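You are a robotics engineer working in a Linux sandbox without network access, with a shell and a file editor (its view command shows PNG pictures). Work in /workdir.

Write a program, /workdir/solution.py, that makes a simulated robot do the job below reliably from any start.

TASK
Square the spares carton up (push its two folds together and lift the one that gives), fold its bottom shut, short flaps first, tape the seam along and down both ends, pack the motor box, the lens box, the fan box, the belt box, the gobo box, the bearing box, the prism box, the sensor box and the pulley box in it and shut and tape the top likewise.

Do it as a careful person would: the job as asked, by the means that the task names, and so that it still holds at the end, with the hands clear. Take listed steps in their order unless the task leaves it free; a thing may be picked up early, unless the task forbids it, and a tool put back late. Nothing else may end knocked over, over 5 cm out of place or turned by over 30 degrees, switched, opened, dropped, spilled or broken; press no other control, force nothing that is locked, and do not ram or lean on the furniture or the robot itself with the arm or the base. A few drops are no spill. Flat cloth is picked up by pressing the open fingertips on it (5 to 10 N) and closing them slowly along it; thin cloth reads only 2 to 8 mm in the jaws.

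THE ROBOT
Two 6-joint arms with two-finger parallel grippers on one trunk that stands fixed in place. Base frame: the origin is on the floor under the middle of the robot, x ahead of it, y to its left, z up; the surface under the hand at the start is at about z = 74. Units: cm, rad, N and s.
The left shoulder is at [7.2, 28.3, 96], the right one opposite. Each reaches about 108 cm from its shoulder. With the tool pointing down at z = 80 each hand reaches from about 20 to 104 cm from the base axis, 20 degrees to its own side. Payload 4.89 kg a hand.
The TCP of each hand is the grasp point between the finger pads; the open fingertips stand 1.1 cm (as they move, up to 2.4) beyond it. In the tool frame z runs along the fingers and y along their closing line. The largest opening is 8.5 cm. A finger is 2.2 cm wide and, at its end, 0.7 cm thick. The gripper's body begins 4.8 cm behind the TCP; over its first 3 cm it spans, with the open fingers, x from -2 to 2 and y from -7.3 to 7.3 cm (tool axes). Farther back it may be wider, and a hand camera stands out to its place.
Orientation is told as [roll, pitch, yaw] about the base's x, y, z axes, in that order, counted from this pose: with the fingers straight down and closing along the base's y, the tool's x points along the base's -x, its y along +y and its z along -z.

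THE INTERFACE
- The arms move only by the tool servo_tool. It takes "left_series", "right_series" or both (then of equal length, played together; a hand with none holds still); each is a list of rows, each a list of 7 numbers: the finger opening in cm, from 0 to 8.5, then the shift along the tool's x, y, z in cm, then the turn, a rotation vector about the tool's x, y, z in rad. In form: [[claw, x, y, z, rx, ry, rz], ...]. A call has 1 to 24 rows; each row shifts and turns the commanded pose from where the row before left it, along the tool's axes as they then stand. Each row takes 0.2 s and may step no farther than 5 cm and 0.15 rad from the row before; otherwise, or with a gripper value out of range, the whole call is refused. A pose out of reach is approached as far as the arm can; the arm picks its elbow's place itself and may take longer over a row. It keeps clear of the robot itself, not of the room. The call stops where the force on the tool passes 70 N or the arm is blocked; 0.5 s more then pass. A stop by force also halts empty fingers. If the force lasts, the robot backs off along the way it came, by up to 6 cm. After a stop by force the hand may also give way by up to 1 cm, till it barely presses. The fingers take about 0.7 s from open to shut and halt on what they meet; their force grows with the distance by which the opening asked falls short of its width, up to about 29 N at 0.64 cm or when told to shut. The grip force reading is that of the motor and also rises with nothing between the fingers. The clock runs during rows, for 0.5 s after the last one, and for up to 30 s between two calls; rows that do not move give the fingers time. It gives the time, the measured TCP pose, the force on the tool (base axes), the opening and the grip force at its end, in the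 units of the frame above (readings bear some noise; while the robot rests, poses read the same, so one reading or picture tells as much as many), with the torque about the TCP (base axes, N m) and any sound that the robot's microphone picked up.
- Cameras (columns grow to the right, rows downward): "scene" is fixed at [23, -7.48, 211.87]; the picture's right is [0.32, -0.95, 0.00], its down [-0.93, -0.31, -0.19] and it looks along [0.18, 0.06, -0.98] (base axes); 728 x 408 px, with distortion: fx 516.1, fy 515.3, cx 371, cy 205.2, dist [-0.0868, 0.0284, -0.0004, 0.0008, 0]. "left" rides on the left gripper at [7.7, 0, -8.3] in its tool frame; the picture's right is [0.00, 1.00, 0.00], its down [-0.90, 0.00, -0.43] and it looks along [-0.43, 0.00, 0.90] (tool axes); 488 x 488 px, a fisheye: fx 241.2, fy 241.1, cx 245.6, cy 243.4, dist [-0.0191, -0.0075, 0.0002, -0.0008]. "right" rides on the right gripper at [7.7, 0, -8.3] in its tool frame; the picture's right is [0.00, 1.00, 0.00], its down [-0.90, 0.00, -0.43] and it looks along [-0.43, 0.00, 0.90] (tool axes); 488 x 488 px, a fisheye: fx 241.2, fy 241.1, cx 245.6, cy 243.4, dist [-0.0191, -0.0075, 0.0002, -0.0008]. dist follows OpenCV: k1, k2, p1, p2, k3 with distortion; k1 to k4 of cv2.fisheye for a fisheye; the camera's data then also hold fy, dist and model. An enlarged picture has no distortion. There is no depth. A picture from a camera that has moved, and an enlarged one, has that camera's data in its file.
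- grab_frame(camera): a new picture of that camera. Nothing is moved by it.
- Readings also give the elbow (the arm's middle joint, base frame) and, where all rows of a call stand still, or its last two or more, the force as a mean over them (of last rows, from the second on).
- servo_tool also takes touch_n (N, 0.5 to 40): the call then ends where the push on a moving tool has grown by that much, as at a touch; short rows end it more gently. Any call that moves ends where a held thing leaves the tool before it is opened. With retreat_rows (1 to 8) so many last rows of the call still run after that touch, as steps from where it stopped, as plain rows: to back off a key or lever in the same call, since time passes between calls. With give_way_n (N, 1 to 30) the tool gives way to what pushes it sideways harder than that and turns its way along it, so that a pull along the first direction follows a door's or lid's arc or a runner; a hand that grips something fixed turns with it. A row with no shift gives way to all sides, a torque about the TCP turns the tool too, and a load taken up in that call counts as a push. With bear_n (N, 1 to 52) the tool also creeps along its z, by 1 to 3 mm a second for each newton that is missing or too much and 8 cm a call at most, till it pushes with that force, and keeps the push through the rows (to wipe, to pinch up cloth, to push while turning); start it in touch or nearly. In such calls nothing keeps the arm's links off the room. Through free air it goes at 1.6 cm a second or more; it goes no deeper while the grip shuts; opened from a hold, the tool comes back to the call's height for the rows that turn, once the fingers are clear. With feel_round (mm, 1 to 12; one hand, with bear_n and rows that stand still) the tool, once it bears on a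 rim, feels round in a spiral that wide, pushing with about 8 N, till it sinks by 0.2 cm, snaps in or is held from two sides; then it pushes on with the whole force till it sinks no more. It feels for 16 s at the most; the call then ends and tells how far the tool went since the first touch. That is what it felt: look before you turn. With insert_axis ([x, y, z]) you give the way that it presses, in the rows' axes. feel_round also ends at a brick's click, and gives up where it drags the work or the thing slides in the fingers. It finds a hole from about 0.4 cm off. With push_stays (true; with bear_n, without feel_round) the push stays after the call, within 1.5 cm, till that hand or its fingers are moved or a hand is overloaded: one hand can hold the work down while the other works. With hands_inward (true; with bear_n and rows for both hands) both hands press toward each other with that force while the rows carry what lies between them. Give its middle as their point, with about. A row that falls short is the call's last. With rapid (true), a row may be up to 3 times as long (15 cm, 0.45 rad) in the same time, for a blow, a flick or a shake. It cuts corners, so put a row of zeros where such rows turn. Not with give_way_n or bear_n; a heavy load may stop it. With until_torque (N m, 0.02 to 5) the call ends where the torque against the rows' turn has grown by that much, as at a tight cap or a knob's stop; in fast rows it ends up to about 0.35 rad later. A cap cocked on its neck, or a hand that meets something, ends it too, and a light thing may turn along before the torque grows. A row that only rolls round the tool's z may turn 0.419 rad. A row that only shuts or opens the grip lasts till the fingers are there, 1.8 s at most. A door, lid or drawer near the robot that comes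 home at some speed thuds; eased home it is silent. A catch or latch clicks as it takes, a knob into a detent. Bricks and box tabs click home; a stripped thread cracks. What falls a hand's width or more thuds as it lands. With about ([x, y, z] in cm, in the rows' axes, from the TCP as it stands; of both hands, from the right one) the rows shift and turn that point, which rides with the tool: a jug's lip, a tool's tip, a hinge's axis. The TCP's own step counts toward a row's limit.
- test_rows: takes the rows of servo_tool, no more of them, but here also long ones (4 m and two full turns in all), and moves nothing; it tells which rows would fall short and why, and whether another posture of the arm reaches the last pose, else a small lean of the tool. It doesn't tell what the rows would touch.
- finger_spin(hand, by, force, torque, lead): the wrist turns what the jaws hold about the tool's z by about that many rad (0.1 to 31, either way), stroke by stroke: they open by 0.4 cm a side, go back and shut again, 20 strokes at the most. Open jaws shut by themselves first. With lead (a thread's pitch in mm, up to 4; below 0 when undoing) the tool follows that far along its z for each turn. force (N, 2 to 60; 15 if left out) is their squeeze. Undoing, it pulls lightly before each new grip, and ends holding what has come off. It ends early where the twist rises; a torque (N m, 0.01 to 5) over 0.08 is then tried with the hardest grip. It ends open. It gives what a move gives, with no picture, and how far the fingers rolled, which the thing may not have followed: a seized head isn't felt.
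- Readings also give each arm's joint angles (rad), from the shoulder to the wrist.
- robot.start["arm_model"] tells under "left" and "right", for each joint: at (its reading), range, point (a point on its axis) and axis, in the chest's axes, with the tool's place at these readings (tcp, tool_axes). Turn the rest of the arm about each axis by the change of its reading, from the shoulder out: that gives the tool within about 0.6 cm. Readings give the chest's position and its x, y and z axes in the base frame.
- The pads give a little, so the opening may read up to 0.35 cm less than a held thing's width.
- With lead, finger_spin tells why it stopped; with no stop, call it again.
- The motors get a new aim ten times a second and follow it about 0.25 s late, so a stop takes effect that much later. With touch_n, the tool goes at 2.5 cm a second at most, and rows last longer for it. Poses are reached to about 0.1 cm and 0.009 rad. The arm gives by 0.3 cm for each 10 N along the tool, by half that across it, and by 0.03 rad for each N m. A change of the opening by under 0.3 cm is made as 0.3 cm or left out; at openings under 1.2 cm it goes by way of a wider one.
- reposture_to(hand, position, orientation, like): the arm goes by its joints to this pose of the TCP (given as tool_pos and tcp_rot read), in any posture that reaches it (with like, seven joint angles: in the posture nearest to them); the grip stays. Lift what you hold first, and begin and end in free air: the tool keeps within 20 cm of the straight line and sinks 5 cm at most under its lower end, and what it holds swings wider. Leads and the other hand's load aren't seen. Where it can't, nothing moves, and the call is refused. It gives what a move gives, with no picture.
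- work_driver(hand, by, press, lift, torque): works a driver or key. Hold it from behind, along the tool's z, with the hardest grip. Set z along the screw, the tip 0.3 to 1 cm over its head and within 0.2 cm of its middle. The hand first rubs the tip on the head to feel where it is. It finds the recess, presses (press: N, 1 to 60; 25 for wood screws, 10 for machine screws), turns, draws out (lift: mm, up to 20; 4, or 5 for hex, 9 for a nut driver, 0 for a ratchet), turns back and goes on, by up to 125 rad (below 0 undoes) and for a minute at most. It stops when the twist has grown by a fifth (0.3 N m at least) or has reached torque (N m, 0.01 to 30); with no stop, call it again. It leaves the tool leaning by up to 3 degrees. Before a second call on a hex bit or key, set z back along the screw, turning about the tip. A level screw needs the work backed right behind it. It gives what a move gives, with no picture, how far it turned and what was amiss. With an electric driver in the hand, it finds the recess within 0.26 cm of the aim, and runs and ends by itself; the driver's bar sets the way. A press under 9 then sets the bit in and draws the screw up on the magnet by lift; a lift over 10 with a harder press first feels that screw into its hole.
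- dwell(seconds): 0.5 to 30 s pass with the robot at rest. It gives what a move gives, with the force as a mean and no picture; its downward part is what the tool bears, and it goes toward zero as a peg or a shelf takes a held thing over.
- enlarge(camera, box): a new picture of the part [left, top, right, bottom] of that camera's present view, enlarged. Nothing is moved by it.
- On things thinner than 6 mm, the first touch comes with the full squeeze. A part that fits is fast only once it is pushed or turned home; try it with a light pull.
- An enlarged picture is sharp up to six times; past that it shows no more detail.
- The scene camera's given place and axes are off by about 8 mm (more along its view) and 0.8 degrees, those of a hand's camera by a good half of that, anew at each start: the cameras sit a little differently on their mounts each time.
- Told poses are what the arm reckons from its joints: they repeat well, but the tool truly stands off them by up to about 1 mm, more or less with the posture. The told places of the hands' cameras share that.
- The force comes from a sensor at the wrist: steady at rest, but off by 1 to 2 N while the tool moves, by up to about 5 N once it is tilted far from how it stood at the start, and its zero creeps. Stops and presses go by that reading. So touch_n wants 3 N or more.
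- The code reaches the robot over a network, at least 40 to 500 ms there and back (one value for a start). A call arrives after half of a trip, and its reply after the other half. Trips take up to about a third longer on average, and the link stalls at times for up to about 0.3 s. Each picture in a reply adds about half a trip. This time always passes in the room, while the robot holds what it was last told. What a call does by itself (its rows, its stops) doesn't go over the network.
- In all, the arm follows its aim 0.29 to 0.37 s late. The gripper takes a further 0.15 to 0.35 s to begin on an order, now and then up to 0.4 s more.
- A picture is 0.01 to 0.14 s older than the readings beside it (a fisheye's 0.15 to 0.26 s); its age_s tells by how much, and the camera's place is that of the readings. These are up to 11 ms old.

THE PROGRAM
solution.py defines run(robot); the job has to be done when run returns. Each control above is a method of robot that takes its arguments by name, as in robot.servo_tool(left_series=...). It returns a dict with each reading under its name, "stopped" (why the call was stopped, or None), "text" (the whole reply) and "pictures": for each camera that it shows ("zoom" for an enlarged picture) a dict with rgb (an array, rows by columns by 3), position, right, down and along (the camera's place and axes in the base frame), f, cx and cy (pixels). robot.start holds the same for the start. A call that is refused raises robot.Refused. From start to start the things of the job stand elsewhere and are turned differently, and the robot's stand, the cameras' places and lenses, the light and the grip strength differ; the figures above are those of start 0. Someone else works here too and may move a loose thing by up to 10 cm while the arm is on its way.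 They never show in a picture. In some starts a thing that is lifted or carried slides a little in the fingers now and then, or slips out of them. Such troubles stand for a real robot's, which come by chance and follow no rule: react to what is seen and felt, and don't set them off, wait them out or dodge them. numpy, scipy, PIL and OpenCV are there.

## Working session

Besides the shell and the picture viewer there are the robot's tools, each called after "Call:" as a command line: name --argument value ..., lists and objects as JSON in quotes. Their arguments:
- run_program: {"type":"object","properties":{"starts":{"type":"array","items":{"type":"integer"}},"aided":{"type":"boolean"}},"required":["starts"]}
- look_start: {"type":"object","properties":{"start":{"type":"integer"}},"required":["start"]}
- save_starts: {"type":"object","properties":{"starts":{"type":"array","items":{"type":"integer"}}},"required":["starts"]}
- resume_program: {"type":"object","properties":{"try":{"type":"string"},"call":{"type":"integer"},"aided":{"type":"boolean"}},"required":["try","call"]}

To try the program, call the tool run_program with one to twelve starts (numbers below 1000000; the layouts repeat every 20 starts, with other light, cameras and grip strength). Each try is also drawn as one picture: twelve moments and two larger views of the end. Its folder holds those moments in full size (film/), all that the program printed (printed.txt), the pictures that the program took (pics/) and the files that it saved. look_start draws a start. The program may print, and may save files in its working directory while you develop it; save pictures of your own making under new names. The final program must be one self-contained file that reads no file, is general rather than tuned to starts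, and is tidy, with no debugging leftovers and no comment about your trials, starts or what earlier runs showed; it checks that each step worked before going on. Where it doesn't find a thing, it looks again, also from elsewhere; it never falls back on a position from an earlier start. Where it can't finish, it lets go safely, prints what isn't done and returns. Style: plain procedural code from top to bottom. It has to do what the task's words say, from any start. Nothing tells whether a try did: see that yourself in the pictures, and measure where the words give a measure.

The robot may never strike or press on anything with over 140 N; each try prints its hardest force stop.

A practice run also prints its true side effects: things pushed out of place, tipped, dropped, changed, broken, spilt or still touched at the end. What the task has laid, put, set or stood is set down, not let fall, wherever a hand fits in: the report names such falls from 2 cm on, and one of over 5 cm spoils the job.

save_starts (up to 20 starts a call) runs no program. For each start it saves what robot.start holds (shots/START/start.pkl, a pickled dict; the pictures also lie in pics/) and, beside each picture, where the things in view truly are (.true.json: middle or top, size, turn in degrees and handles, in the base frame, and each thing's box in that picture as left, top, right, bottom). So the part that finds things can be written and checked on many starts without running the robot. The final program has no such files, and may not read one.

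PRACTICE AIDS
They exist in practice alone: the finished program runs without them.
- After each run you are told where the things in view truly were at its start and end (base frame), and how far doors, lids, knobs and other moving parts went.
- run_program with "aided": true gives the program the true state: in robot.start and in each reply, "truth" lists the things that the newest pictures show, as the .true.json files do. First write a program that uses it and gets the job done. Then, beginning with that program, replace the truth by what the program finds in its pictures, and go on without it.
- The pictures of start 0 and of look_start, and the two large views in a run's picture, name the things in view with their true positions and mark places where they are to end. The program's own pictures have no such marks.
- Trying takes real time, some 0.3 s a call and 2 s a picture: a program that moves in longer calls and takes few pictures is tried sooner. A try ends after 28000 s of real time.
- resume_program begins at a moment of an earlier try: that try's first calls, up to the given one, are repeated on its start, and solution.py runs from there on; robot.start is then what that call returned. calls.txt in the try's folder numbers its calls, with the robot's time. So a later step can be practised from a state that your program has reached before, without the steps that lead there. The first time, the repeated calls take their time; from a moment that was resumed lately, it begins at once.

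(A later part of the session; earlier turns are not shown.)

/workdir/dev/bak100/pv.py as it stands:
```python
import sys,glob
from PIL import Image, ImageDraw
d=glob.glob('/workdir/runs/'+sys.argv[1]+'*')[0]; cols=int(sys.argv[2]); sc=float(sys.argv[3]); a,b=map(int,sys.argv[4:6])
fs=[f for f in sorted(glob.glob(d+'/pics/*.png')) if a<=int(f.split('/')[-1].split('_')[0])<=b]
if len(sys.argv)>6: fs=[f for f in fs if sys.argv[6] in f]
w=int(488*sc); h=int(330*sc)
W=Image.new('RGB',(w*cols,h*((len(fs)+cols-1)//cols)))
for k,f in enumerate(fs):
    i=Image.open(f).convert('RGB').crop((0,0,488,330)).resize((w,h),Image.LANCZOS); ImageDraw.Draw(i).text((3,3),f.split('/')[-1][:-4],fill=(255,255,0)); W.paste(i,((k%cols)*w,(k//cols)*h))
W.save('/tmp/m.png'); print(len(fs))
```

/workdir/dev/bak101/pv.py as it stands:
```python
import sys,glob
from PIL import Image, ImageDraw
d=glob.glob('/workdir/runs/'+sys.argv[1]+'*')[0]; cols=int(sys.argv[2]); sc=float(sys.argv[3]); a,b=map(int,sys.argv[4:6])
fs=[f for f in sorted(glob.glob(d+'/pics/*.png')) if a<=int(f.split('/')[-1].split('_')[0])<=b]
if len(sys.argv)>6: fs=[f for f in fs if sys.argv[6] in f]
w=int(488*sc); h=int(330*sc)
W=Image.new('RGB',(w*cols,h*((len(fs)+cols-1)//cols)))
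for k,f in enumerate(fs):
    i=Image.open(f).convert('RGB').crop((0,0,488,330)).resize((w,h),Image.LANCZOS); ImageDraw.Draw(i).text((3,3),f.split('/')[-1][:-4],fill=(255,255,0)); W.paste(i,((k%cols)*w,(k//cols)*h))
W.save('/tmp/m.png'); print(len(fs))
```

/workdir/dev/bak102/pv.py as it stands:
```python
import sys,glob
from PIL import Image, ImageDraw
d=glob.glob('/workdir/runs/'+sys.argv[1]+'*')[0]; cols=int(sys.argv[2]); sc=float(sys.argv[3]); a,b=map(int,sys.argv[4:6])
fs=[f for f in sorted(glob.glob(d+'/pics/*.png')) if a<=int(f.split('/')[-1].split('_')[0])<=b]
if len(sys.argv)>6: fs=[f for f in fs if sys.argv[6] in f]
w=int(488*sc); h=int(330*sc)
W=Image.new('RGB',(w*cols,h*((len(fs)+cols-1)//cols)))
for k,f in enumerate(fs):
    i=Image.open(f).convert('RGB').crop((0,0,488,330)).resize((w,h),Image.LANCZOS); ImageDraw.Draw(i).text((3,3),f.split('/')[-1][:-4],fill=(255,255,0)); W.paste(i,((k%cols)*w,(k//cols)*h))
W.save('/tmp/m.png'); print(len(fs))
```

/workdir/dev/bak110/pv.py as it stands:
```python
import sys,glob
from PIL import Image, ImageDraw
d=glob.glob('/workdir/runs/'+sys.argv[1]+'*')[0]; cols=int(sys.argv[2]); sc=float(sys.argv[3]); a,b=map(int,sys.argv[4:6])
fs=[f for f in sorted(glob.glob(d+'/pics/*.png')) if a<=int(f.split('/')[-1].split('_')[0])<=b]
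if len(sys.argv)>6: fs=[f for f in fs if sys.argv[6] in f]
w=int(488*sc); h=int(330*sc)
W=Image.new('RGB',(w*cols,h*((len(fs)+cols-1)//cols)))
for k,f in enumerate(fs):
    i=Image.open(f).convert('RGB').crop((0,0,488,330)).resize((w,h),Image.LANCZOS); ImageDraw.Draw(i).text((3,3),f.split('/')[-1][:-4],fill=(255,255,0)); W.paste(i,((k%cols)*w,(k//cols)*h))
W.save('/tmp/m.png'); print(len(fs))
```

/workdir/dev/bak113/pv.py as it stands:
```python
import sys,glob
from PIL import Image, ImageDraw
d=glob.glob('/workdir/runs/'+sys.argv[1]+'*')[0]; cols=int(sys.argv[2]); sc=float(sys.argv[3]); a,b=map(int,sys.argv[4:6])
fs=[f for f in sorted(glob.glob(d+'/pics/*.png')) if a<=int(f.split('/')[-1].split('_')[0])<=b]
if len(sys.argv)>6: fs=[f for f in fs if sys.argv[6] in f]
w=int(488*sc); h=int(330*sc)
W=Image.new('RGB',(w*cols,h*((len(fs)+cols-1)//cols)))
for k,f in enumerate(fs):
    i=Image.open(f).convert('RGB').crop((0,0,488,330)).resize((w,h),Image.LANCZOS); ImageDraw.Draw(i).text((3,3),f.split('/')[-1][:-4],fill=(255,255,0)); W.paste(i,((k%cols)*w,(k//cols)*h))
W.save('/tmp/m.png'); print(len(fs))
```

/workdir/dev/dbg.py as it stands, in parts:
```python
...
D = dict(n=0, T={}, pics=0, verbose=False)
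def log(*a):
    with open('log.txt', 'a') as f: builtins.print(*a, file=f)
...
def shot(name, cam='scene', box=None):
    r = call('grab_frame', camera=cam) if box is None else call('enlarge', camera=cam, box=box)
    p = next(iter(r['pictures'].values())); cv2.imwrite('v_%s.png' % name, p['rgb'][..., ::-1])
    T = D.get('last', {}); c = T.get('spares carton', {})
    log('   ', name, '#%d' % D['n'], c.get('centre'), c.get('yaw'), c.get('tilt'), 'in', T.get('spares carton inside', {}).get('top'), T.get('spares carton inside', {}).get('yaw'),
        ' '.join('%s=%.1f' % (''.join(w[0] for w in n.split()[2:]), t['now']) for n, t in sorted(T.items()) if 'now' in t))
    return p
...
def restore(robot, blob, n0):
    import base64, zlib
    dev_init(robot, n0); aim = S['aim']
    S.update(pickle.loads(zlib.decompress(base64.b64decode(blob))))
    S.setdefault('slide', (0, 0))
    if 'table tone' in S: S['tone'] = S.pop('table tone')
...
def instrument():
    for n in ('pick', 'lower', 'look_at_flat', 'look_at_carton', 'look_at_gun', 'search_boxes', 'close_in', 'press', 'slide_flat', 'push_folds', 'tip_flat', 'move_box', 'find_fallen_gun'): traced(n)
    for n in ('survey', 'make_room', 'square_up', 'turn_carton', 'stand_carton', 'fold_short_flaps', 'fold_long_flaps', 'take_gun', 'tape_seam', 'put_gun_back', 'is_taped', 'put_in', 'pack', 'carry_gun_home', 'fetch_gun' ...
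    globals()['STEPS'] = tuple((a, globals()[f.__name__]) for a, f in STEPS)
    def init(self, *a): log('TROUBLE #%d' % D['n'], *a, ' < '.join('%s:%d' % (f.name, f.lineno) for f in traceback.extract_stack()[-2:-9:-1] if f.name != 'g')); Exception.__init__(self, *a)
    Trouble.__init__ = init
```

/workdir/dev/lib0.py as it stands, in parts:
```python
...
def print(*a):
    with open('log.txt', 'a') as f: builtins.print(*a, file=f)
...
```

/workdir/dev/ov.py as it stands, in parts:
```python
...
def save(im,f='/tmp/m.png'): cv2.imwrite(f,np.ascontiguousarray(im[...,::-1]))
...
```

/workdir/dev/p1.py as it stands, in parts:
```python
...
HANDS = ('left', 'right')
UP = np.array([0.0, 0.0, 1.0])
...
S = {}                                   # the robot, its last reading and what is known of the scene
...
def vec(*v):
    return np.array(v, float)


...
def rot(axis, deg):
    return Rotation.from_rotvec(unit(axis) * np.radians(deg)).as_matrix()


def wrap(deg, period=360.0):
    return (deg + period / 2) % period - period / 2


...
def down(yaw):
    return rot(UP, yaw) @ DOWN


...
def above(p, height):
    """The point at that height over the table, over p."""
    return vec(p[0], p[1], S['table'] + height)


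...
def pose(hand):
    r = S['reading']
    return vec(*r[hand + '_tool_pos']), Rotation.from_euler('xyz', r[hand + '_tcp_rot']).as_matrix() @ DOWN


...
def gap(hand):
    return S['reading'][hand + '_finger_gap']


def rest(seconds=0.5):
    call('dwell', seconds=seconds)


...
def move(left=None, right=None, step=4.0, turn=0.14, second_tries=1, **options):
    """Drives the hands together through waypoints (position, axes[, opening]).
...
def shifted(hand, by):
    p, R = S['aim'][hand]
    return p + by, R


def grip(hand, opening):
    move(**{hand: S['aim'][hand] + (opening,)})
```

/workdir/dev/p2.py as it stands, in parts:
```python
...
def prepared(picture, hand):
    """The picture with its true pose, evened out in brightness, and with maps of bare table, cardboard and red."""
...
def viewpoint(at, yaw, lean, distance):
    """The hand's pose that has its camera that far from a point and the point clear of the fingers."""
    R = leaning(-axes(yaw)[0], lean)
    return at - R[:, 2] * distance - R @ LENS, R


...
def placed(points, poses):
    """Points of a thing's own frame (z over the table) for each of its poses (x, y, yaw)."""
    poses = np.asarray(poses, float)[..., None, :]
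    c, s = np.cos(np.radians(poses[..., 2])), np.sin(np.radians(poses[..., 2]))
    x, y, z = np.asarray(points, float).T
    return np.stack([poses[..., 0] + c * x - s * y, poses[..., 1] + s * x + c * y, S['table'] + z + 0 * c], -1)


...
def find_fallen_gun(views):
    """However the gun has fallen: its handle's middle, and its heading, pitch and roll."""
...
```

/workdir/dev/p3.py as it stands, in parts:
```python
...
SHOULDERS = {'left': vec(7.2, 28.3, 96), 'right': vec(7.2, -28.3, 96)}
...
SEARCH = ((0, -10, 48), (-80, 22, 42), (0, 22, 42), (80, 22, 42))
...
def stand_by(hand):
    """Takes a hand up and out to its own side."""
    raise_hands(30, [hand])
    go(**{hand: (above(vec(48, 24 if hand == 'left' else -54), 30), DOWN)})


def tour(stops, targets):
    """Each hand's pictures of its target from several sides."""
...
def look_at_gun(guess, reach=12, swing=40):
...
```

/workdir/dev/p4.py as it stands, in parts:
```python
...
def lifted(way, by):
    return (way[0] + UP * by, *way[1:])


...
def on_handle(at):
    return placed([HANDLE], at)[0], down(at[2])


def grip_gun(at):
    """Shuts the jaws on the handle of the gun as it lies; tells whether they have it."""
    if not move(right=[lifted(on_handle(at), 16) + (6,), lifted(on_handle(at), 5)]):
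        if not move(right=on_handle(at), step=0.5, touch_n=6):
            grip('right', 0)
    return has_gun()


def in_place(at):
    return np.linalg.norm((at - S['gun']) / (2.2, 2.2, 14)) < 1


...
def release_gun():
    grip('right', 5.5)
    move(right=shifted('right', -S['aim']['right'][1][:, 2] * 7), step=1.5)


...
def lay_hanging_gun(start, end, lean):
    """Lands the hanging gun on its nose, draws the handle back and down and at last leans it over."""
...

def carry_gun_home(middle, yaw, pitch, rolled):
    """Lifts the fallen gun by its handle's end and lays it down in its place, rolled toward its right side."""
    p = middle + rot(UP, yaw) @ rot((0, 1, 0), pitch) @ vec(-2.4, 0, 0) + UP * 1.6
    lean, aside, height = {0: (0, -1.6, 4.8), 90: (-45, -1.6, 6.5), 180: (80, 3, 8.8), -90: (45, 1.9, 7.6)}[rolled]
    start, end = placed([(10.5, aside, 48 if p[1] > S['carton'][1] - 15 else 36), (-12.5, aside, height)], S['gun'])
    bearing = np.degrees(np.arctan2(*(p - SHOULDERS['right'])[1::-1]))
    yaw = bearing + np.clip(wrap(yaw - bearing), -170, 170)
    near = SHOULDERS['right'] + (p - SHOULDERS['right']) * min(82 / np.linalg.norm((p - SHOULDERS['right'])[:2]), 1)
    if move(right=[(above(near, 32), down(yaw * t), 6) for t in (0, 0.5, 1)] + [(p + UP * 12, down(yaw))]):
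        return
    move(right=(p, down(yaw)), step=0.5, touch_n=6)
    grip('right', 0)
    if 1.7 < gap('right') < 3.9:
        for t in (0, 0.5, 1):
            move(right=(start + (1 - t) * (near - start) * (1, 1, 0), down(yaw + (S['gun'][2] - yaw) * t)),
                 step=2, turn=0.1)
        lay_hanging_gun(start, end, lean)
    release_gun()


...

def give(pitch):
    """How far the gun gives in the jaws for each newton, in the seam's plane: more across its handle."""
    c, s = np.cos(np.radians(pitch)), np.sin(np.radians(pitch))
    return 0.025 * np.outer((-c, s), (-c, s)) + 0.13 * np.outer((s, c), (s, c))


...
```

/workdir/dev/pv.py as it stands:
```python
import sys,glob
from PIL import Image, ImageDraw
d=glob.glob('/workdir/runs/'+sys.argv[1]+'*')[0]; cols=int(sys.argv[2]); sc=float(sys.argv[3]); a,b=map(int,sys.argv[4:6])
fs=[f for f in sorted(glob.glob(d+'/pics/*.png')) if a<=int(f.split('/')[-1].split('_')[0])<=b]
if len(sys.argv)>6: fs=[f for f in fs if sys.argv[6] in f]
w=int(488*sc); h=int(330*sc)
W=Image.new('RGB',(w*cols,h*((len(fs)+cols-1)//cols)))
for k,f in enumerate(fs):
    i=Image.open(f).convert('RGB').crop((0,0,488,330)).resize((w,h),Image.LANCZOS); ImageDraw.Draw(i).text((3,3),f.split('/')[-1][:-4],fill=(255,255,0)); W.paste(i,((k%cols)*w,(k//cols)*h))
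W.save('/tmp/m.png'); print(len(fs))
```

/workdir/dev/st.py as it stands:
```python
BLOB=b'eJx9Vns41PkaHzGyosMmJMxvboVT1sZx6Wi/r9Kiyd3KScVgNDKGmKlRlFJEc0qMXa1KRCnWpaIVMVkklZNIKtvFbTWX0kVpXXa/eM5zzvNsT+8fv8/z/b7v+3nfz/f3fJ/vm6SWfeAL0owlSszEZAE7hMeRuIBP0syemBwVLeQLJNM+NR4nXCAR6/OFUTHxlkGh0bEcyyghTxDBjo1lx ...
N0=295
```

Call:
resume_program --try "114_start509" --call 313 --aided true

```text
start 509: the program ran to its end; ended at 569 s after 26 calls; force stops 0; side effects: none; picture: runs/115_start509/film.png
truly, at the start (base frame, cm): spares carton middle [51.0, -14.5, 74.2], turned -90.0 degrees; motor box middle [60.5, 3.3, 75.8], turned -61.0 degrees; spares carton inside top [46.8, -14.5, 81.8], turned -90.0 degrees; lens box middle [73.2, 3.4, 75.6], turned 12.0 degrees; fan box middle [70.1, -8.0, 75.2], turned 78.0 degrees; belt box middle [44.0, 7.1, 75.1], turned -100.0 degrees; gobo box middle [52.9, 26.8, 75.0], turned -88.0 degrees; bearing box middle [43.1, 12.5, 75.4], turned 3.0 degrees; prism box middle [54.5, 13.0, 75.5], turned 84.0 degrees; sensor box middle [71.1, 22.5, 75.0], turned 161.0 degrees; pulley box middle [50.8, -0.3, 75.3], turned 55.0 degrees; spares carton back wall middle [51.0, -29.5, 75.1], turned to 178.0 degrees (shut 90.0, open 0.0); spares carton back top flap middle [59.6, -29.5, 75.1], turned to 0.0 degrees (shut 90.0, open 0.0); spares carton back bottom flap middle [42.4, -29.5, 75.1], turned to 0.0 degrees (shut 90.0, open 0.0); red tape gun middle [54.9, -51.8, 76.9], turned 5.0 degrees; spares carton front top flap middle [59.6, -14.5, 74.2], turned to 0.0 degrees (shut 90.0, open 0.0)
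truly, at the end (base frame, cm): spares carton middle [44.3, -19.6, 86.4], turned -55.0 degrees; motor box middle [61.0, 19.7, 75.8], turned -56.0 degrees; spares carton inside top [50.6, -15.2, 90.6], turned -55.0 degrees; lens box middle [68.5, 14.7, 75.6], turned 32.0 degrees; fan box middle [64.7, 28.4, 75.2], turned 34.0 degrees; belt box middle [38.4, 21.0, 75.1], turned -57.0 degrees; gobo box middle [52.9, 26.8, 75.0], turned -88.0 degrees; bearing box middle [43.4, 15.1, 75.4], turned 35.0 degrees; prism box middle [54.7, 14.7, 75.5], turned 124.0 degrees; sensor box middle [71.1, 22.5, 75.0], turned 161.0 degrees; pulley box middle [45.0, 26.0, 75.3], turned 125.0 degrees; red tape gun middle [77.0, -40.4, 78.9], turned 156.0 degrees; carton leaflet middle [93.9, -19.9, 87.3], turned -90.0 degrees; spares carton left wall middle [44.2, -6.0, 86.4], turned to 89.5 degrees (shut 90.0, open 0.0); spares carton left bottom flap middle [46.4, -9.2, 90.8], turned to 89.7 degrees (shut 90.0, open 0.0); spares carton right top flap middle [57.0, -24.4, 78.2], turned to 0.2 degrees (shut 90.0, open 0.0)
truly, parts that move: spares carton back wall turns from 90 (shut) to 0 (open) degrees: 178 at the start, 70.6 to 178 on the way, 90.5 at the end; spares carton back top flap turns from 90 (shut) to 0 (open) degrees: 0 at the start, 0 to 0 on the way, 0 at the end; spares carton back bottom flap turns from 90 (shut) to 0 (open) degrees: 0 at the start, 0 to 90.3 on the way, 89.9 at the end; spares carton front top flap turns from 90 (shut) to 0 (open) degrees: 0 at the start, 0 to 0.1 on the way, 0.1 at the end; spares carton left top flap turns from 90 (shut) to 0 (open) degrees: 0 at the start, 0 to 0 on the way, 0 at the end; spares carton left wall turns from 90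 (shut) to 0 (open) degrees: 2 at the start, 2 to 109.4 on the way, 89.5 at the end; spares carton left bottom flap turns from 90 (shut) to 0 (open) degrees: 0 at the start, 0 to 93.7 on the way, 89.7 at the end; spares carton front bottom flap turns from 90 (shut) to 0 (open) degrees: 0 at the start, 0 to 90.4 on the way, 89.9 at the end
```

```bash
cd /workdir/runs/115_start509; cat log.txt | cut -c1-420; cd /workdir/dev; python3 pv.py 114_start509 4 0.7 297 375 right
```

```text
#296 servo t530 L [ 65.2   3.5 106. ] [ 0.   0.7 -0.7] 7.04 R [ 58.4 -51.2 120.7] [-0.1 -0.1  0.1] 0.0  
#297 servo t532 L [ 58.5   6.  111.8] [-0.3  0.3 -1. ] 7.04 R [ 72.6 -46.  111.8] [-0.1  0.5  0.3] 0.0  
#298 dwell t533 L [ 58.5   6.  111.8] [ 0.3  0.  -0.7] 7.04 R [ 72.5 -46.  111.8] [0.1 0.3 0. ] 0.0  
#301 servo t537 L [ 43.1  11.5 108.2] [-0.2  0.6  0. ] 7.04 R [ 57.2 -40.6 108.2] [ 0.6 -0.5 -0.7] 0.0  
#302 dwell t538 L [ 43.1  11.5 108.2] [-0.6  0.6  0.1] 7.04 R [ 57.1 -40.6 108.2] [ 0.4 -0.3 -0.2] 0.0  
#305 servo t541 L [ 38.5   6.1 108.3] [-0.6  0.6 -0.2] 7.04 R [ 52.6 -46.  108.2] [-0.2 -0.4 -0.4] 0.0  
#306 dwell t542 L [ 38.6   6.  108.2] [-0.5  1.  -0.4] 7.04 R [ 52.6 -46.  108.1] [ 0.2 -0.4 -0.6] 0.0  
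#309 servo t546 L [ 43.    0.7 108.2] [-0.1  2.  -0.5] 7.04 R [ 57.1 -51.4 108.2] [-0.8 -0.2  0.6] 0.0  
#310 dwell t547 L [ 43.    0.7 108.2] [ 0.   0.9 -0.8] 7.04 R [ 57.2 -51.4 108.1] [-0.5  0.   0.2] 0.0  
{'name': 'red tape gun', 'centre': [77.0, -40.4, 78.9], 'size': [30.7, 12.5, 5.8], 'yaw': 156.0, 'tilt': 90, 'foot_top_z': [67.6, 90.3], 'handles': [[85.5, -44.3, 77.2]]}
None
  find_fallen_gun() #312 -> (array([ 85.17, -43.77,  76.95]), np.float64(156.1888830897856), np.float64(-22.497864209158756), np.float64(-90.0))
#313 servo t549 L [ 43.    0.7 108.2] [-0.2  1.  -0.6] 7.04 R [ 57.2 -51.4 108.1] [-0.5  0.   0.4] 0.0  
#314 servo t552 L [ 48.1  24.  104.1] [-0.6  0.2 -0.7] 7.04 R [ 57.2 -51.4 108.1] [-0.9 -0.1  0.3] 0.0  
#315 servo t557 L [ 48.1  24.  104.1] [-0.2  0.8 -0.3] 7.04 R [ 87.3 -44.7 106. ] [0.1 0.  0. ] 6.05  
#316 servo t561 L [ 48.1  24.  104.1] [-0.2  0.8 -0.6] 7.04 R [ 87.4 -44.6  89.7] [-0.2 -0.3  0.5] 6.05  
#317 servo t564 L [ 48.1  24.  104.1] [-0.4  0.9 -0.2] 7.04 R [ 87.4 -44.7  84.5] [0.4 0.  0.1] 6.05 stopped in row 13 (right hand): the force on the tool change 
#318 servo t565 L [ 48.1  24.  104.1] [-0.1  0.9 -0.5] 7.04 R [ 87.4 -44.6  84.6] [ 0.2 -0.1 -0.1] 0.0  
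#319 servo t567 L [ 48.1  24.  104.1] [-0.1  0.8 -0.2] 7.04 R [ 87.4 -44.6  84.6] [-0.1  0.   0.2] 5.57  
#320 servo t569 L [ 48.1  24.  104.1] [-0.4  1.2 -0.2] 7.04 R [ 87.4 -44.7  91.6] [ 0.  -0.1 -0.5] 5.57  
== carry_gun_home1 at #320 t569 mine [ 50.94 -14.77 -55.64] true [44.3, -19.6, 86.4] -55.0 90 in [50.6, -15.2, 90.6] -55.0 bbf=90 bw=90 fbf=90 lbf=90 lw=90 rbf=90 rw=90
    a #321 [44.3, -19.6, 86.4] -55.0 90 in [50.6, -15.2, 90.6] -55.0 lbf=89.7 lw=89.5 rw=89.5
{'name': 'red tape gun', 'centre': [77.0, -40.4, 78.9], 'size': [30.7, 12.5, 5.8], 'yaw': 156.0, 'tilt': 90, 'foot_top_z': [67.6, 90.3], 'handles': [[85.5, -44.3, 77.2]]}
14
```

View /tmp/m.png

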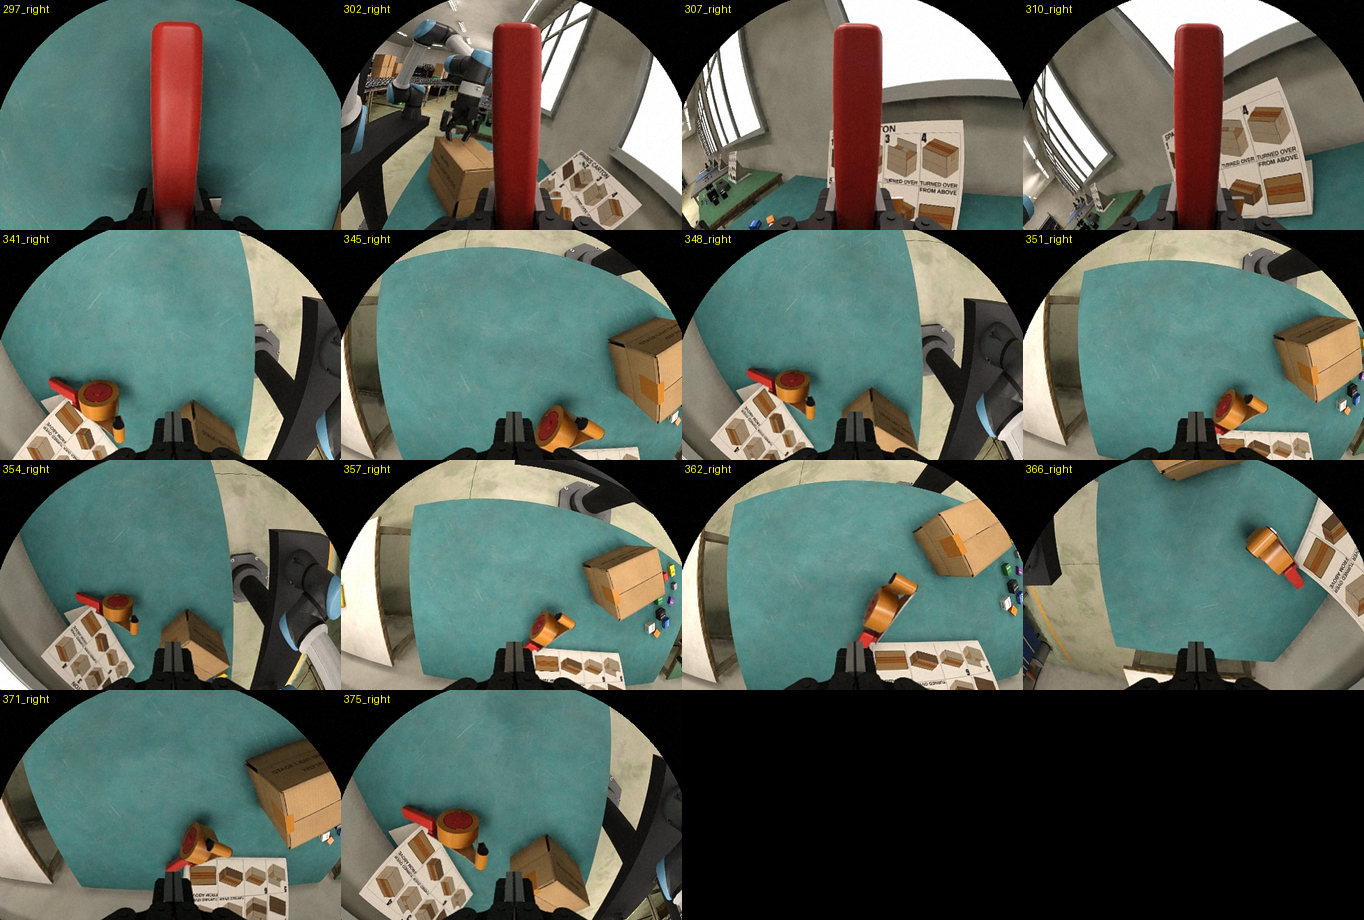

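```bash
cd /workdir/dev; cat > t2.py <<'EOF'
def run(robot):
    restore(robot,BLOB,N0); instrument(); D['verbose']=True
    try:
        S['aim']={h:pose(h) for h in HANDS}; S['opening']={'left':7.0,'right':6}
        log(S['reading']['text'])
        shot('a'); shot('b','right'); log(D['T'].get('carton leaflet'))
        for _ in range(3):
            move(right=shifted('right',-UP*0.3)); log(S['reading']['right_ft_torque'])
        move(left=viewpoint(vec(87,-44,90),-50,70,45)); rest(); shot('c','left')
        shot('z','scene',[380,0,620,160])
    except Exception: log(traceback.format_exc())
EOF
./mk.sh p1.py p2.py p3.py p4.py p5.py dbg.py st.py t2.py
```

```text
(no output)
```

Call:
resume_program --try "114_start509" --call 335 --aided true

```text
start 509: the program ran to its end; ended at 572 s after 9 calls; force stops 0; side effects: sp leaflet is still touched; picture: runs/116_start509/film.png
truly, at the start (base frame, cm): spares carton middle [51.0, -14.5, 74.2], turned -90.0 degrees; motor box middle [60.5, 3.3, 75.8], turned -61.0 degrees; spares carton inside top [46.8, -14.5, 81.8], turned -90.0 degrees; lens box middle [73.2, 3.4, 75.6], turned 12.0 degrees; fan box middle [70.1, -8.0, 75.2], turned 78.0 degrees; belt box middle [44.0, 7.1, 75.1], turned -100.0 degrees; gobo box middle [52.9, 26.8, 75.0], turned -88.0 degrees; bearing box middle [43.1, 12.5, 75.4], turned 3.0 degrees; prism box middle [54.5, 13.0, 75.5], turned 84.0 degrees; sensor box middle [71.1, 22.5, 75.0], turned 161.0 degrees; pulley box middle [50.8, -0.3, 75.3], turned 55.0 degrees; spares carton back wall middle [51.0, -29.5, 75.1], turned to 178.0 degrees (shut 90.0, open 0.0); spares carton back top flap middle [59.6, -29.5, 75.1], turned to 0.0 degrees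 (shut 90.0, open 0.0); spares carton back bottom flap middle [42.4, -29.5, 75.1], turned to 0.0 degrees (shut 90.0, open 0.0); red tape gun middle [54.9, -51.8, 76.9], turned 5.0 degrees; spares carton front top flap middle [59.6, -14.5, 74.2], turned to 0.0 degrees (shut 90.0, open 0.0)
truly, at the end (base frame, cm): spares carton middle [44.3, -19.6, 86.4], turned -55.0 degrees; motor box middle [61.0, 19.7, 75.8], turned -56.0 degrees; spares carton inside top [50.6, -15.2, 90.6], turned -55.0 degrees; fan box middle [64.7, 28.4, 75.2], turned 34.0 degrees; belt box middle [38.4, 21.0, 75.1], turned -57.0 degrees; gobo box middle [52.9, 26.8, 75.0], turned -88.0 degrees; bearing box middle [43.4, 15.1, 75.4], turned 35.0 degrees; prism box middle [54.7, 14.7, 75.5], turned 124.0 degrees; sensor box middle [71.1, 22.5, 75.0], turned 161.0 degrees; pulley box middle [45.0, 26.0, 75.3], turned 125.0 degrees; red tape gun middle [77.0, -40.4, 78.9], turned 156.0 degrees; spares carton right bottom flap middle [54.9, -21.2, 90.8], turned to 89.7 degrees (shut 90.0, open 0.0); spares carton back bottom flap middle [53.9, -13.0, 91.2], turned to 89.9 degrees (shut 90.0, open 0.0); carton leaflet middle [93.9, -20.0, 87.3], turned -90.0 degrees; spares carton right wall middle [57.1, -24.4, 86.4], turned to 89.5 degrees (shut 90.0, open 0.0); spares carton front bottom flap middle [47.4, -17.4, 91.2], turned to 89.9 degrees (shut 90.0, open 0.0)
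truly, parts that move: spares carton back wall turns from 90 (shut) to 0 (open) degrees: 178 at the start, 90.5 to 178 on the way, 90.5 at the end; spares carton back top flap turns from 90 (shut) to 0 (open) degrees: 0 at the start, 0 to 0 on the way, 0 at the end; spares carton back bottom flap turns from 90 (shut) to 0 (open) degrees: 0 at the start, 0 to 89.9 on the way, 89.9 at the end; spares carton front top flap turns from 90 (shut) to 0 (open) degrees: 0 at the start, 0 to 0 on the way, 0 at the end; spares carton left bottom flap turns from 90 (shut) to 0 (open) degrees: 89.7 at the start, 89.7 to 89.7 on the way, 89.7 at the end; spares carton left wall turns from 90 (shut) to 0 (open) degrees: 89.5 at the start, 89.5 to 89.5 on the way, 89.5 at the end; spares carton right bottom flap turns from 90 (shut) to 0 (open) degrees: 89.7 at the start, 89.7 to 89.7 on the way, 89.7 at the end; spares carton front bottom flap turns from 90 (shut) to 0 (open) degrees: 89.9 at the start, 89.9 to 89.9 on the way, 89.9 at the end
```

```bash
cd /workdir/runs/116_start509; cat log.txt | cut -c1-420; python3 -c "
from PIL import Image
ims=[Image.open('v_%s.png'%k).convert('RGB') for k in 'bcz']
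ims=[i.resize((int(i.width*488/i.height),488)) for i in ims]
W=Image.new('RGB',(sum(i.width for i in ims),488)); x=0
for i in ims: W.paste(i,(x,0)); x+=i.width
W.save('/tmp/m.png')"
```

```text
time: 563.8
left_tool_pos: [48.06, 23.99, 103.77]
left_tcp_rot: [0.002, -0.002, 0.002]
left_wrist_force: [-0.5, 0.9, 0.1]
left_ft_torque: [-0.13, -0.06, 0.01]
left_finger_gap: 7.04
left_grasp_force: 0.0
left_joint angles: [0.108, -0.096, 0.0, 1.934, 1.84, 1.573, 0.11]
left_elbow: [1.88, 41.72, 138.31]
right_tool_pos: [87.2, -44.43, 84.9]
right_tcp_rot: [-0.005, 0.0, 2.735]
right_wrist_force: [0.0, 0.1, 0.5]
right_ft_torque: [0.02, 0.03, 0.0]
right_finger_gap: 6.05
right_grasp_force: 0.3
right_joint angles: [-0.197, 0.899, 0.0, 1.021, 1.92, 1.566, -2.932]
right_elbow: [38.7, -47.81, 122.5]
right joints allow a turn about the tool's z of: [5.934, 0.0]
chest position: [-0.0, 0.01, 95.98]
chest axes: [[1.0, 0.0, 0.0], [0.0, 1.0, 0.0], [0.0, 0.0, 1.0]]
stopped in row 12 (right hand): the force on the tool changed by as much as was asked; the commanded pose now lies on the row's line, as far along as the tool got
    a #296 [44.3, -19.6, 86.4] -55.0 90 in [50.6, -15.2, 90.6] -55.0 lbf=89.7 lw=89.5 rw=89.5
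    b #297 [44.3, -19.6, 86.4] -55.0 90 in [50.6, -15.2, 90.6] -55.0 bbf=89.9 lbf=89.7 lw=89.5
{'name': 'carton leaflet', 'centre': [93.9, -20.0, 87.3], 'size': [42.0, 19.3, 26.5], 'yaw': -90.0, 'tilt': 0, 'foot_top_z': [74.0, 100.5]}
#298 servo t565 L [ 48.   24.  103.8] [-0.3  1.  -0.2] 7.04 R [ 87.2 -44.4  84.8] [-3.  -0.4  3.1] 6.05  
[0.16, -0.07, 0.08]
#299 servo t566 L [ 48.   24.  103.8] [-0.2  1.   0. ] 7.04 R [ 87.2 -44.4  84.8] [-3.8  0.1  7.2] 6.05  
[0.26, -0.09, 0.14]
#300 servo t567 L [ 48.   24.  103.8] [-0.2  1.   0. ] 7.04 R [ 87.2 -44.4  84.6] [-5.2  1.2  9.5] 6.07  
[0.33, -0.15, 0.21]
#301 servo t570 L [ 66.6 -19.6 109.8] [-1.4  1.7  1.8] 7.04 R [ 87.2 -44.4  84.5] [-4.4  0.9  7.9] 6.07  
#302 dwell t572 L [ 66.5 -19.6 109.8] [-1.5  1.3  1.7] 7.04 R [ 87.2 -44.4  84.5] [-4.4  0.4  8. ] 6.07  
    c #303 [44.3, -19.6, 86.4] -55.0 90 in [50.6, -15.2, 90.6] -55.0 bbf=89.9 rbf=89.7 rw=89.5
    z #304 [44.3, -19.6, 86.4] -55.0 90 in [50.6, -15.2, 90.6] -55.0 bbf=89.9 rbf=89.7 rw=89.5
```

View /tmp/m.png

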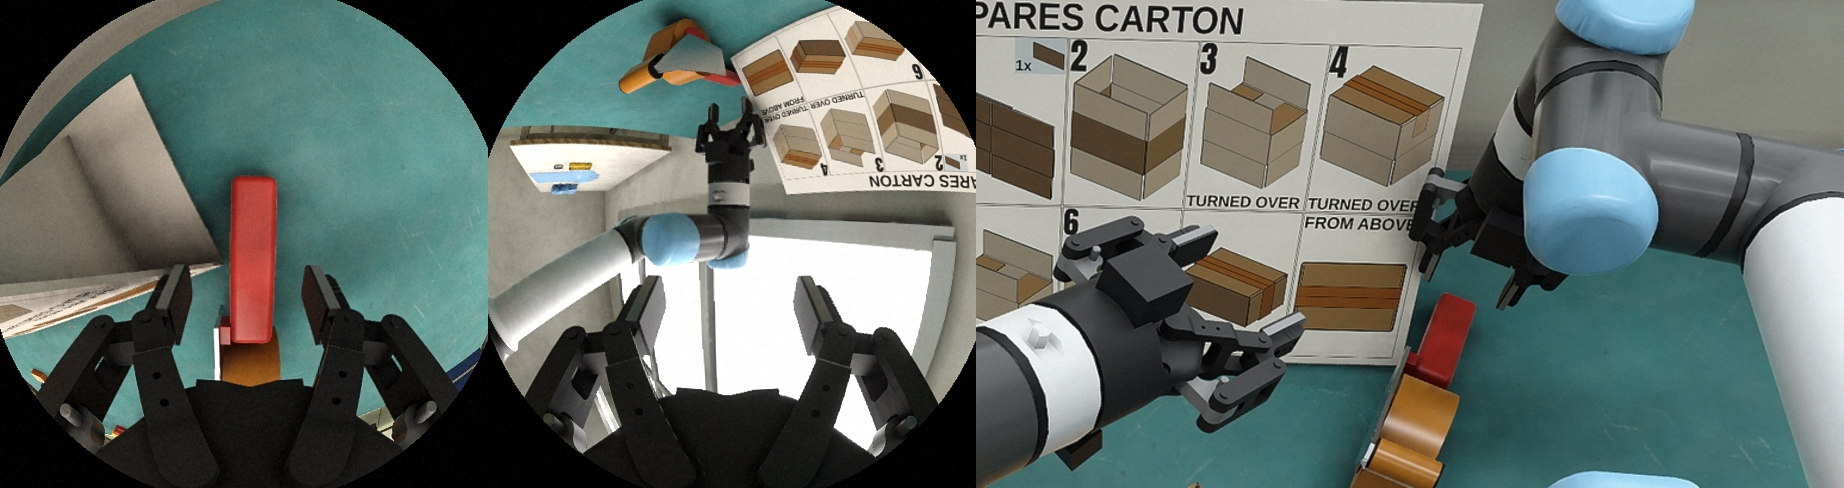

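```bash
cd /workdir/runs; grep -H "find_fallen_gun" */log.txt | sed 's/np.float64//g; s/array//; s/\/log.txt:  find_fallen_gun()//' | cut -c1-170 | awk '{k=$1; if(!(k in s)){s[k]=1; print}}'
```

```text
080_start122 #286 -> (([ 76.88, -59.81,  76.82]), (169.62135505379112), (-23.485898030899936), (-90.0))
081_start122 #346 -> (([42.31, -2.16, 90.12]), (128.6800070482706), (46.54401876287314), (-90.0))
082_start122 #444 -> (([ 77.19, -76.32,  78.39]), (136.6703874404944), (-17.547954249461057), (-90.0))
083_start122 #448 -> (([ 51.69, -74.79,  76.98]), (102.24556688781634), (-23.5438636612834), (-90.0))
084_start122 #426 -> (([ 42.34, -61.59,  77.26]), (54.248077942959824), (4.092576248206216), (0.0))
085_start122 #267 -> (([ 76.84, -59.77,  76.88]), (169.26940953175222), (-23.355032347369722), (-90.0))
086_start122 #267 -> (([ 76.8 , -59.86,  76.78]), (169.14741581080426), (-23.8920350429081), (-90.0))
087_start122 #286 -> (([ 76.78, -59.83,  76.78]), (169.17492182043748), (-23.664448343411273), (-90.0))
088_start125 #322 -> (([ 75.94, -55.48,  77.02]), (119.02240230813273), (-23.542956032568213), (-90.0))
089_start108 #270 -> (([ 79.01, -50.68,  76.69]), (129.5520041230586), (-24.048621254516384), (-90.0))
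089_start126 #763 -> (([ 77.35, -55.59,  77.82]), (151.0554842311316), (-21.1724182511815), (-90.0))
089_start130 #664 -> (([ 62.24, -40.47,  75.96]), (-59.487390488468414), (1.0996951401101547), (0.0))
093_start108 #323 -> (([ 90.09, -63.69,  78.06]), (129.58248701706316), (-18.452504337019377), (-90.0))
095_start131 #364 -> (([58.53, 10.02, 77.23]), (177.8195540830786), (3.9751993764754365), (0.0))
097_start206 #401 -> (([ 63.99, -68.85,  75.65]), (18.014258780494952), (-0.26566787377211554), (0.0))
097_start208 #763 -> (([ 65.39, -56.34,  77.09]), (13.897985396241882), (3.10365433784871), (0.0))
110_start214 #338 -> (([ 54.53, -42.7 ,  76.78]), (147.16812212092245), (-18.588097178445157), (0.0))
115_start509 #312 -> (([ 85.17, -43.77,  76.95]), (156.1888830897856), (-22.497864209158756), (-90.0))
```

```bash
cd /workdir/dev; cat sub.py; python3 - <<'EOF'
from sub import sub
s=open('p4.py').read()
a=s.index('def carry_gun_home'); b=s.index('def give(')
new='''def carry_gun_home(middle, yaw, pitch, rolled, by_its_end):
    """Lifts the fallen gun and lays it down in its place, rolled toward its right side.

    It is taken by its handle's end, or else by its roll if it stands and by its handle's root if it lies."""
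    forward, rise, width = (-2.4, 1.6, 2.8) if by_its_end else (12.8, 1.2, 5.4) if rolled % 180 else (4.2, 0, 2.8)
    p = middle + rot(UP, yaw) @ rot((0, 1, 0), pitch) @ vec(forward, 0, 0) + UP * rise
    lean, aside, height = {0: (0, -1.6, 4.8), 90: (-45, -1.6, 6.5), 180: (80, 3, 8.8), -90: (45, 1.9, 7.6)}[rolled]
    start, end = placed([(10.5, aside, 48 if p[1] > S['carton'][1] - 15 else 36), (forward - 10.1, aside, height)],
                        S['gun'])
    bearing = np.degrees(np.arctan2(*(p - SHOULDERS['right'])[1::-1]))
    yaw = bearing + np.clip(wrap(yaw - bearing), -170, 170)
    near = SHOULDERS['right'] + (p - SHOULDERS['right']) * min(82 / np.linalg.norm((p - SHOULDERS['right'])[:2]), 1)
    if move(right=[(above(near, 32), down(yaw * t), width + 3.1) for t in (0, 0.5, 1)]):
        return
    move(right=[(p + UP * z, down(yaw)) for z in (12, 0)], step=0.5, touch_n=6)
    if np.linalg.norm(pose('right')[0] - p) < 2.5:
        grip('right', 0)
    if abs(gap('right') - width) < 1.1:
        for t in (0, 0.5, 1):
            move(right=(start + (1 - t) * (near - start) * (1, 1, 0), down(yaw + (S['gun'][2] - yaw) * t)),
                 step=2, turn=0.1)
        lay_hanging_gun(start, end, lean)
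    release_gun()


def fetch_gun():
    """Checks that the gun lies in its place; if not, slides it there, or searches the table and carries it there."""
    for attempt in range(8):
        at = look_at_gun(S['gun'], 16, 60)
        if at is None:
            pictures = tour(SEARCH, {'left': vec(44, 6), 'right': vec(58, -46)})
            found = find_fallen_gun([prepared(p, h) for h in HANDS for p in pictures[h]])
            if found is None:
                break
            stand_by('left')
            carry_gun_home(*found, attempt % 2 == 0)
        elif in_place(at):
            return
        else:
            if grip_gun(at):
                move(right=lifted(on_handle(S['gun']), 0.2), step=1.0, turn=0.08)
            release_gun()
    print('The tape gun slipped and is not back in its place.')


'''
s=s[:a]+new+s[b:]
s=s.replace("""    grip('right', 5.5)
    move(right=shifted('right', -S""","""    grip('right', np.clip(gap('right') + 3, 5.5, 8.5))
    move(right=shifted('right', -S""")
open('p4.py','w').write(s)
EOF
cat > t2.py <<'EOF'
def run(robot):
    restore(robot,BLOB,N0); instrument(); D['verbose']=True
    try:
        S['aim']={h:pose(h) for h in HANDS}; S['opening']={'left':7.0,'right':0}
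        global release_gun
        rg=release_gun
        def release_gun():
            shot('a%d'%D['n'],'scene',[380,60,660,300]); log(D['T'].get('red tape gun')); rg(); shot('b%d'%D['n'],'scene',[380,60,660,300]); log(D['T'].get('red tape gun'))
        fetch_gun()
        shot('a'); log(D['T'].get('red tape gun'))
    except Exception: log(traceback.format_exc())
EOF
./mk.sh p1.py p2.py p3.py p4.py p5.py dbg.py st.py t2.py
```

```text
def sub(f,*pairs):
    s=open(f).read()
    for a,b in pairs:
        assert s.count(a)==1,(f,a,s.count(a))
        s=s.replace(a,b)
    open(f,'w').write(s)
```

Call:
resume_program --try "114_start509" --call 313 --aided true

```text
start 509: the program ran to its end; ended at 736 s after 123 calls; force stops 0; side effects: none; picture: runs/117_start509/film.png
truly, at the start (base frame, cm): spares carton middle [51.0, -14.5, 74.2], turned -90.0 degrees; motor box middle [60.5, 3.3, 75.8], turned -61.0 degrees; spares carton inside top [46.8, -14.5, 81.8], turned -90.0 degrees; lens box middle [73.2, 3.4, 75.6], turned 12.0 degrees; fan box middle [70.1, -8.0, 75.2], turned 78.0 degrees; belt box middle [44.0, 7.1, 75.1], turned -100.0 degrees; gobo box middle [52.9, 26.8, 75.0], turned -88.0 degrees; bearing box middle [43.1, 12.5, 75.4], turned 3.0 degrees; prism box middle [54.5, 13.0, 75.5], turned 84.0 degrees; sensor box middle [71.1, 22.5, 75.0], turned 161.0 degrees; pulley box middle [50.8, -0.3, 75.3], turned 55.0 degrees; spares carton back wall middle [51.0, -29.5, 75.1], turned to 178.0 degrees (shut 90.0, open 0.0); spares carton back top flap middle [59.6, -29.5, 75.1], turned to 0.0 degrees (shut 90.0, open 0.0); spares carton back bottom flap middle [42.4, -29.5, 75.1], turned to 0.0 degrees (shut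 90.0, open 0.0); red tape gun middle [54.9, -51.8, 76.9], turned 5.0 degrees; spares carton front top flap middle [59.6, -14.5, 74.2], turned to 0.0 degrees (shut 90.0, open 0.0)
truly, at the end (base frame, cm): spares carton middle [44.3, -19.6, 86.4], turned -55.0 degrees; motor box middle [61.0, 19.7, 75.8], turned -56.0 degrees; spares carton inside top [50.6, -15.2, 90.6], turned -55.0 degrees; lens box middle [68.5, 14.7, 75.6], turned 32.0 degrees; fan box middle [64.7, 28.4, 75.2], turned 34.0 degrees; belt box middle [38.4, 21.0, 75.1], turned -57.0 degrees; gobo box middle [52.9, 26.8, 75.0], turned -88.0 degrees; bearing box middle [43.4, 15.1, 75.4], turned 35.0 degrees; prism box middle [54.7, 14.7, 75.5], turned 124.0 degrees; sensor box middle [71.1, 22.5, 75.0], turned 161.0 degrees; pulley box middle [45.0, 26.0, 75.3], turned 125.0 degrees; red tape gun middle [55.0, -51.4, 76.9], turned 5.0 degrees; spares carton right wall middle [57.1, -24.4, 86.4], turned to 89.5 degrees (shut 90.0, open 0.0); spares carton right bottom flap middle [54.9, -21.2, 90.8], turned to 89.7 degrees (shut 90.0, open 0.0); spares carton left wall middle [44.2, -6.0, 86.4], turned to 89.5 degrees (shut 90.0, open 0.0); spares carton left bottom flap middle [46.4, -9.2, 90.8], turned to 89.7 degrees (shut 90.0, open 0.0)
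truly, parts that move: spares carton back wall turns from 90 (shut) to 0 (open) degrees: 178 at the start, 90.5 to 178 on the way, 90.5 at the end; spares carton back top flap turns from 90 (shut) to 0 (open) degrees: 0 at the start, 0 to 0 on the way, 0 at the end; spares carton back bottom flap turns from 90 (shut) to 0 (open) degrees: 0 at the start, 0 to 89.9 on the way, 89.9 at the end; spares carton front top flap turns from 90 (shut) to 0 (open) degrees: 0 at the start, -0.4 to 0 on the way, -0.4 at the end; spares carton left bottom flap turns from 90 (shut) to 0 (open) degrees: 89.7 at the start, 89.7 to 89.7 on the way, 89.7 at the end; spares carton left wall turns from 90 (shut) to 0 (open) degrees: 89.5 at the start, 89.5 to 89.5 on the way, 89.5 at the end; spares carton right bottom flap turns from 90 (shut) to 0 (open) degrees: 89.7 at the start, 89.7 to 89.7 on the way, 89.7 at the end; spares carton right wall turns from 90 (shut) to 0 (open) degrees: 89.5 at the start, 89.5 to 89.5 on the way, 89.5 at the end
```

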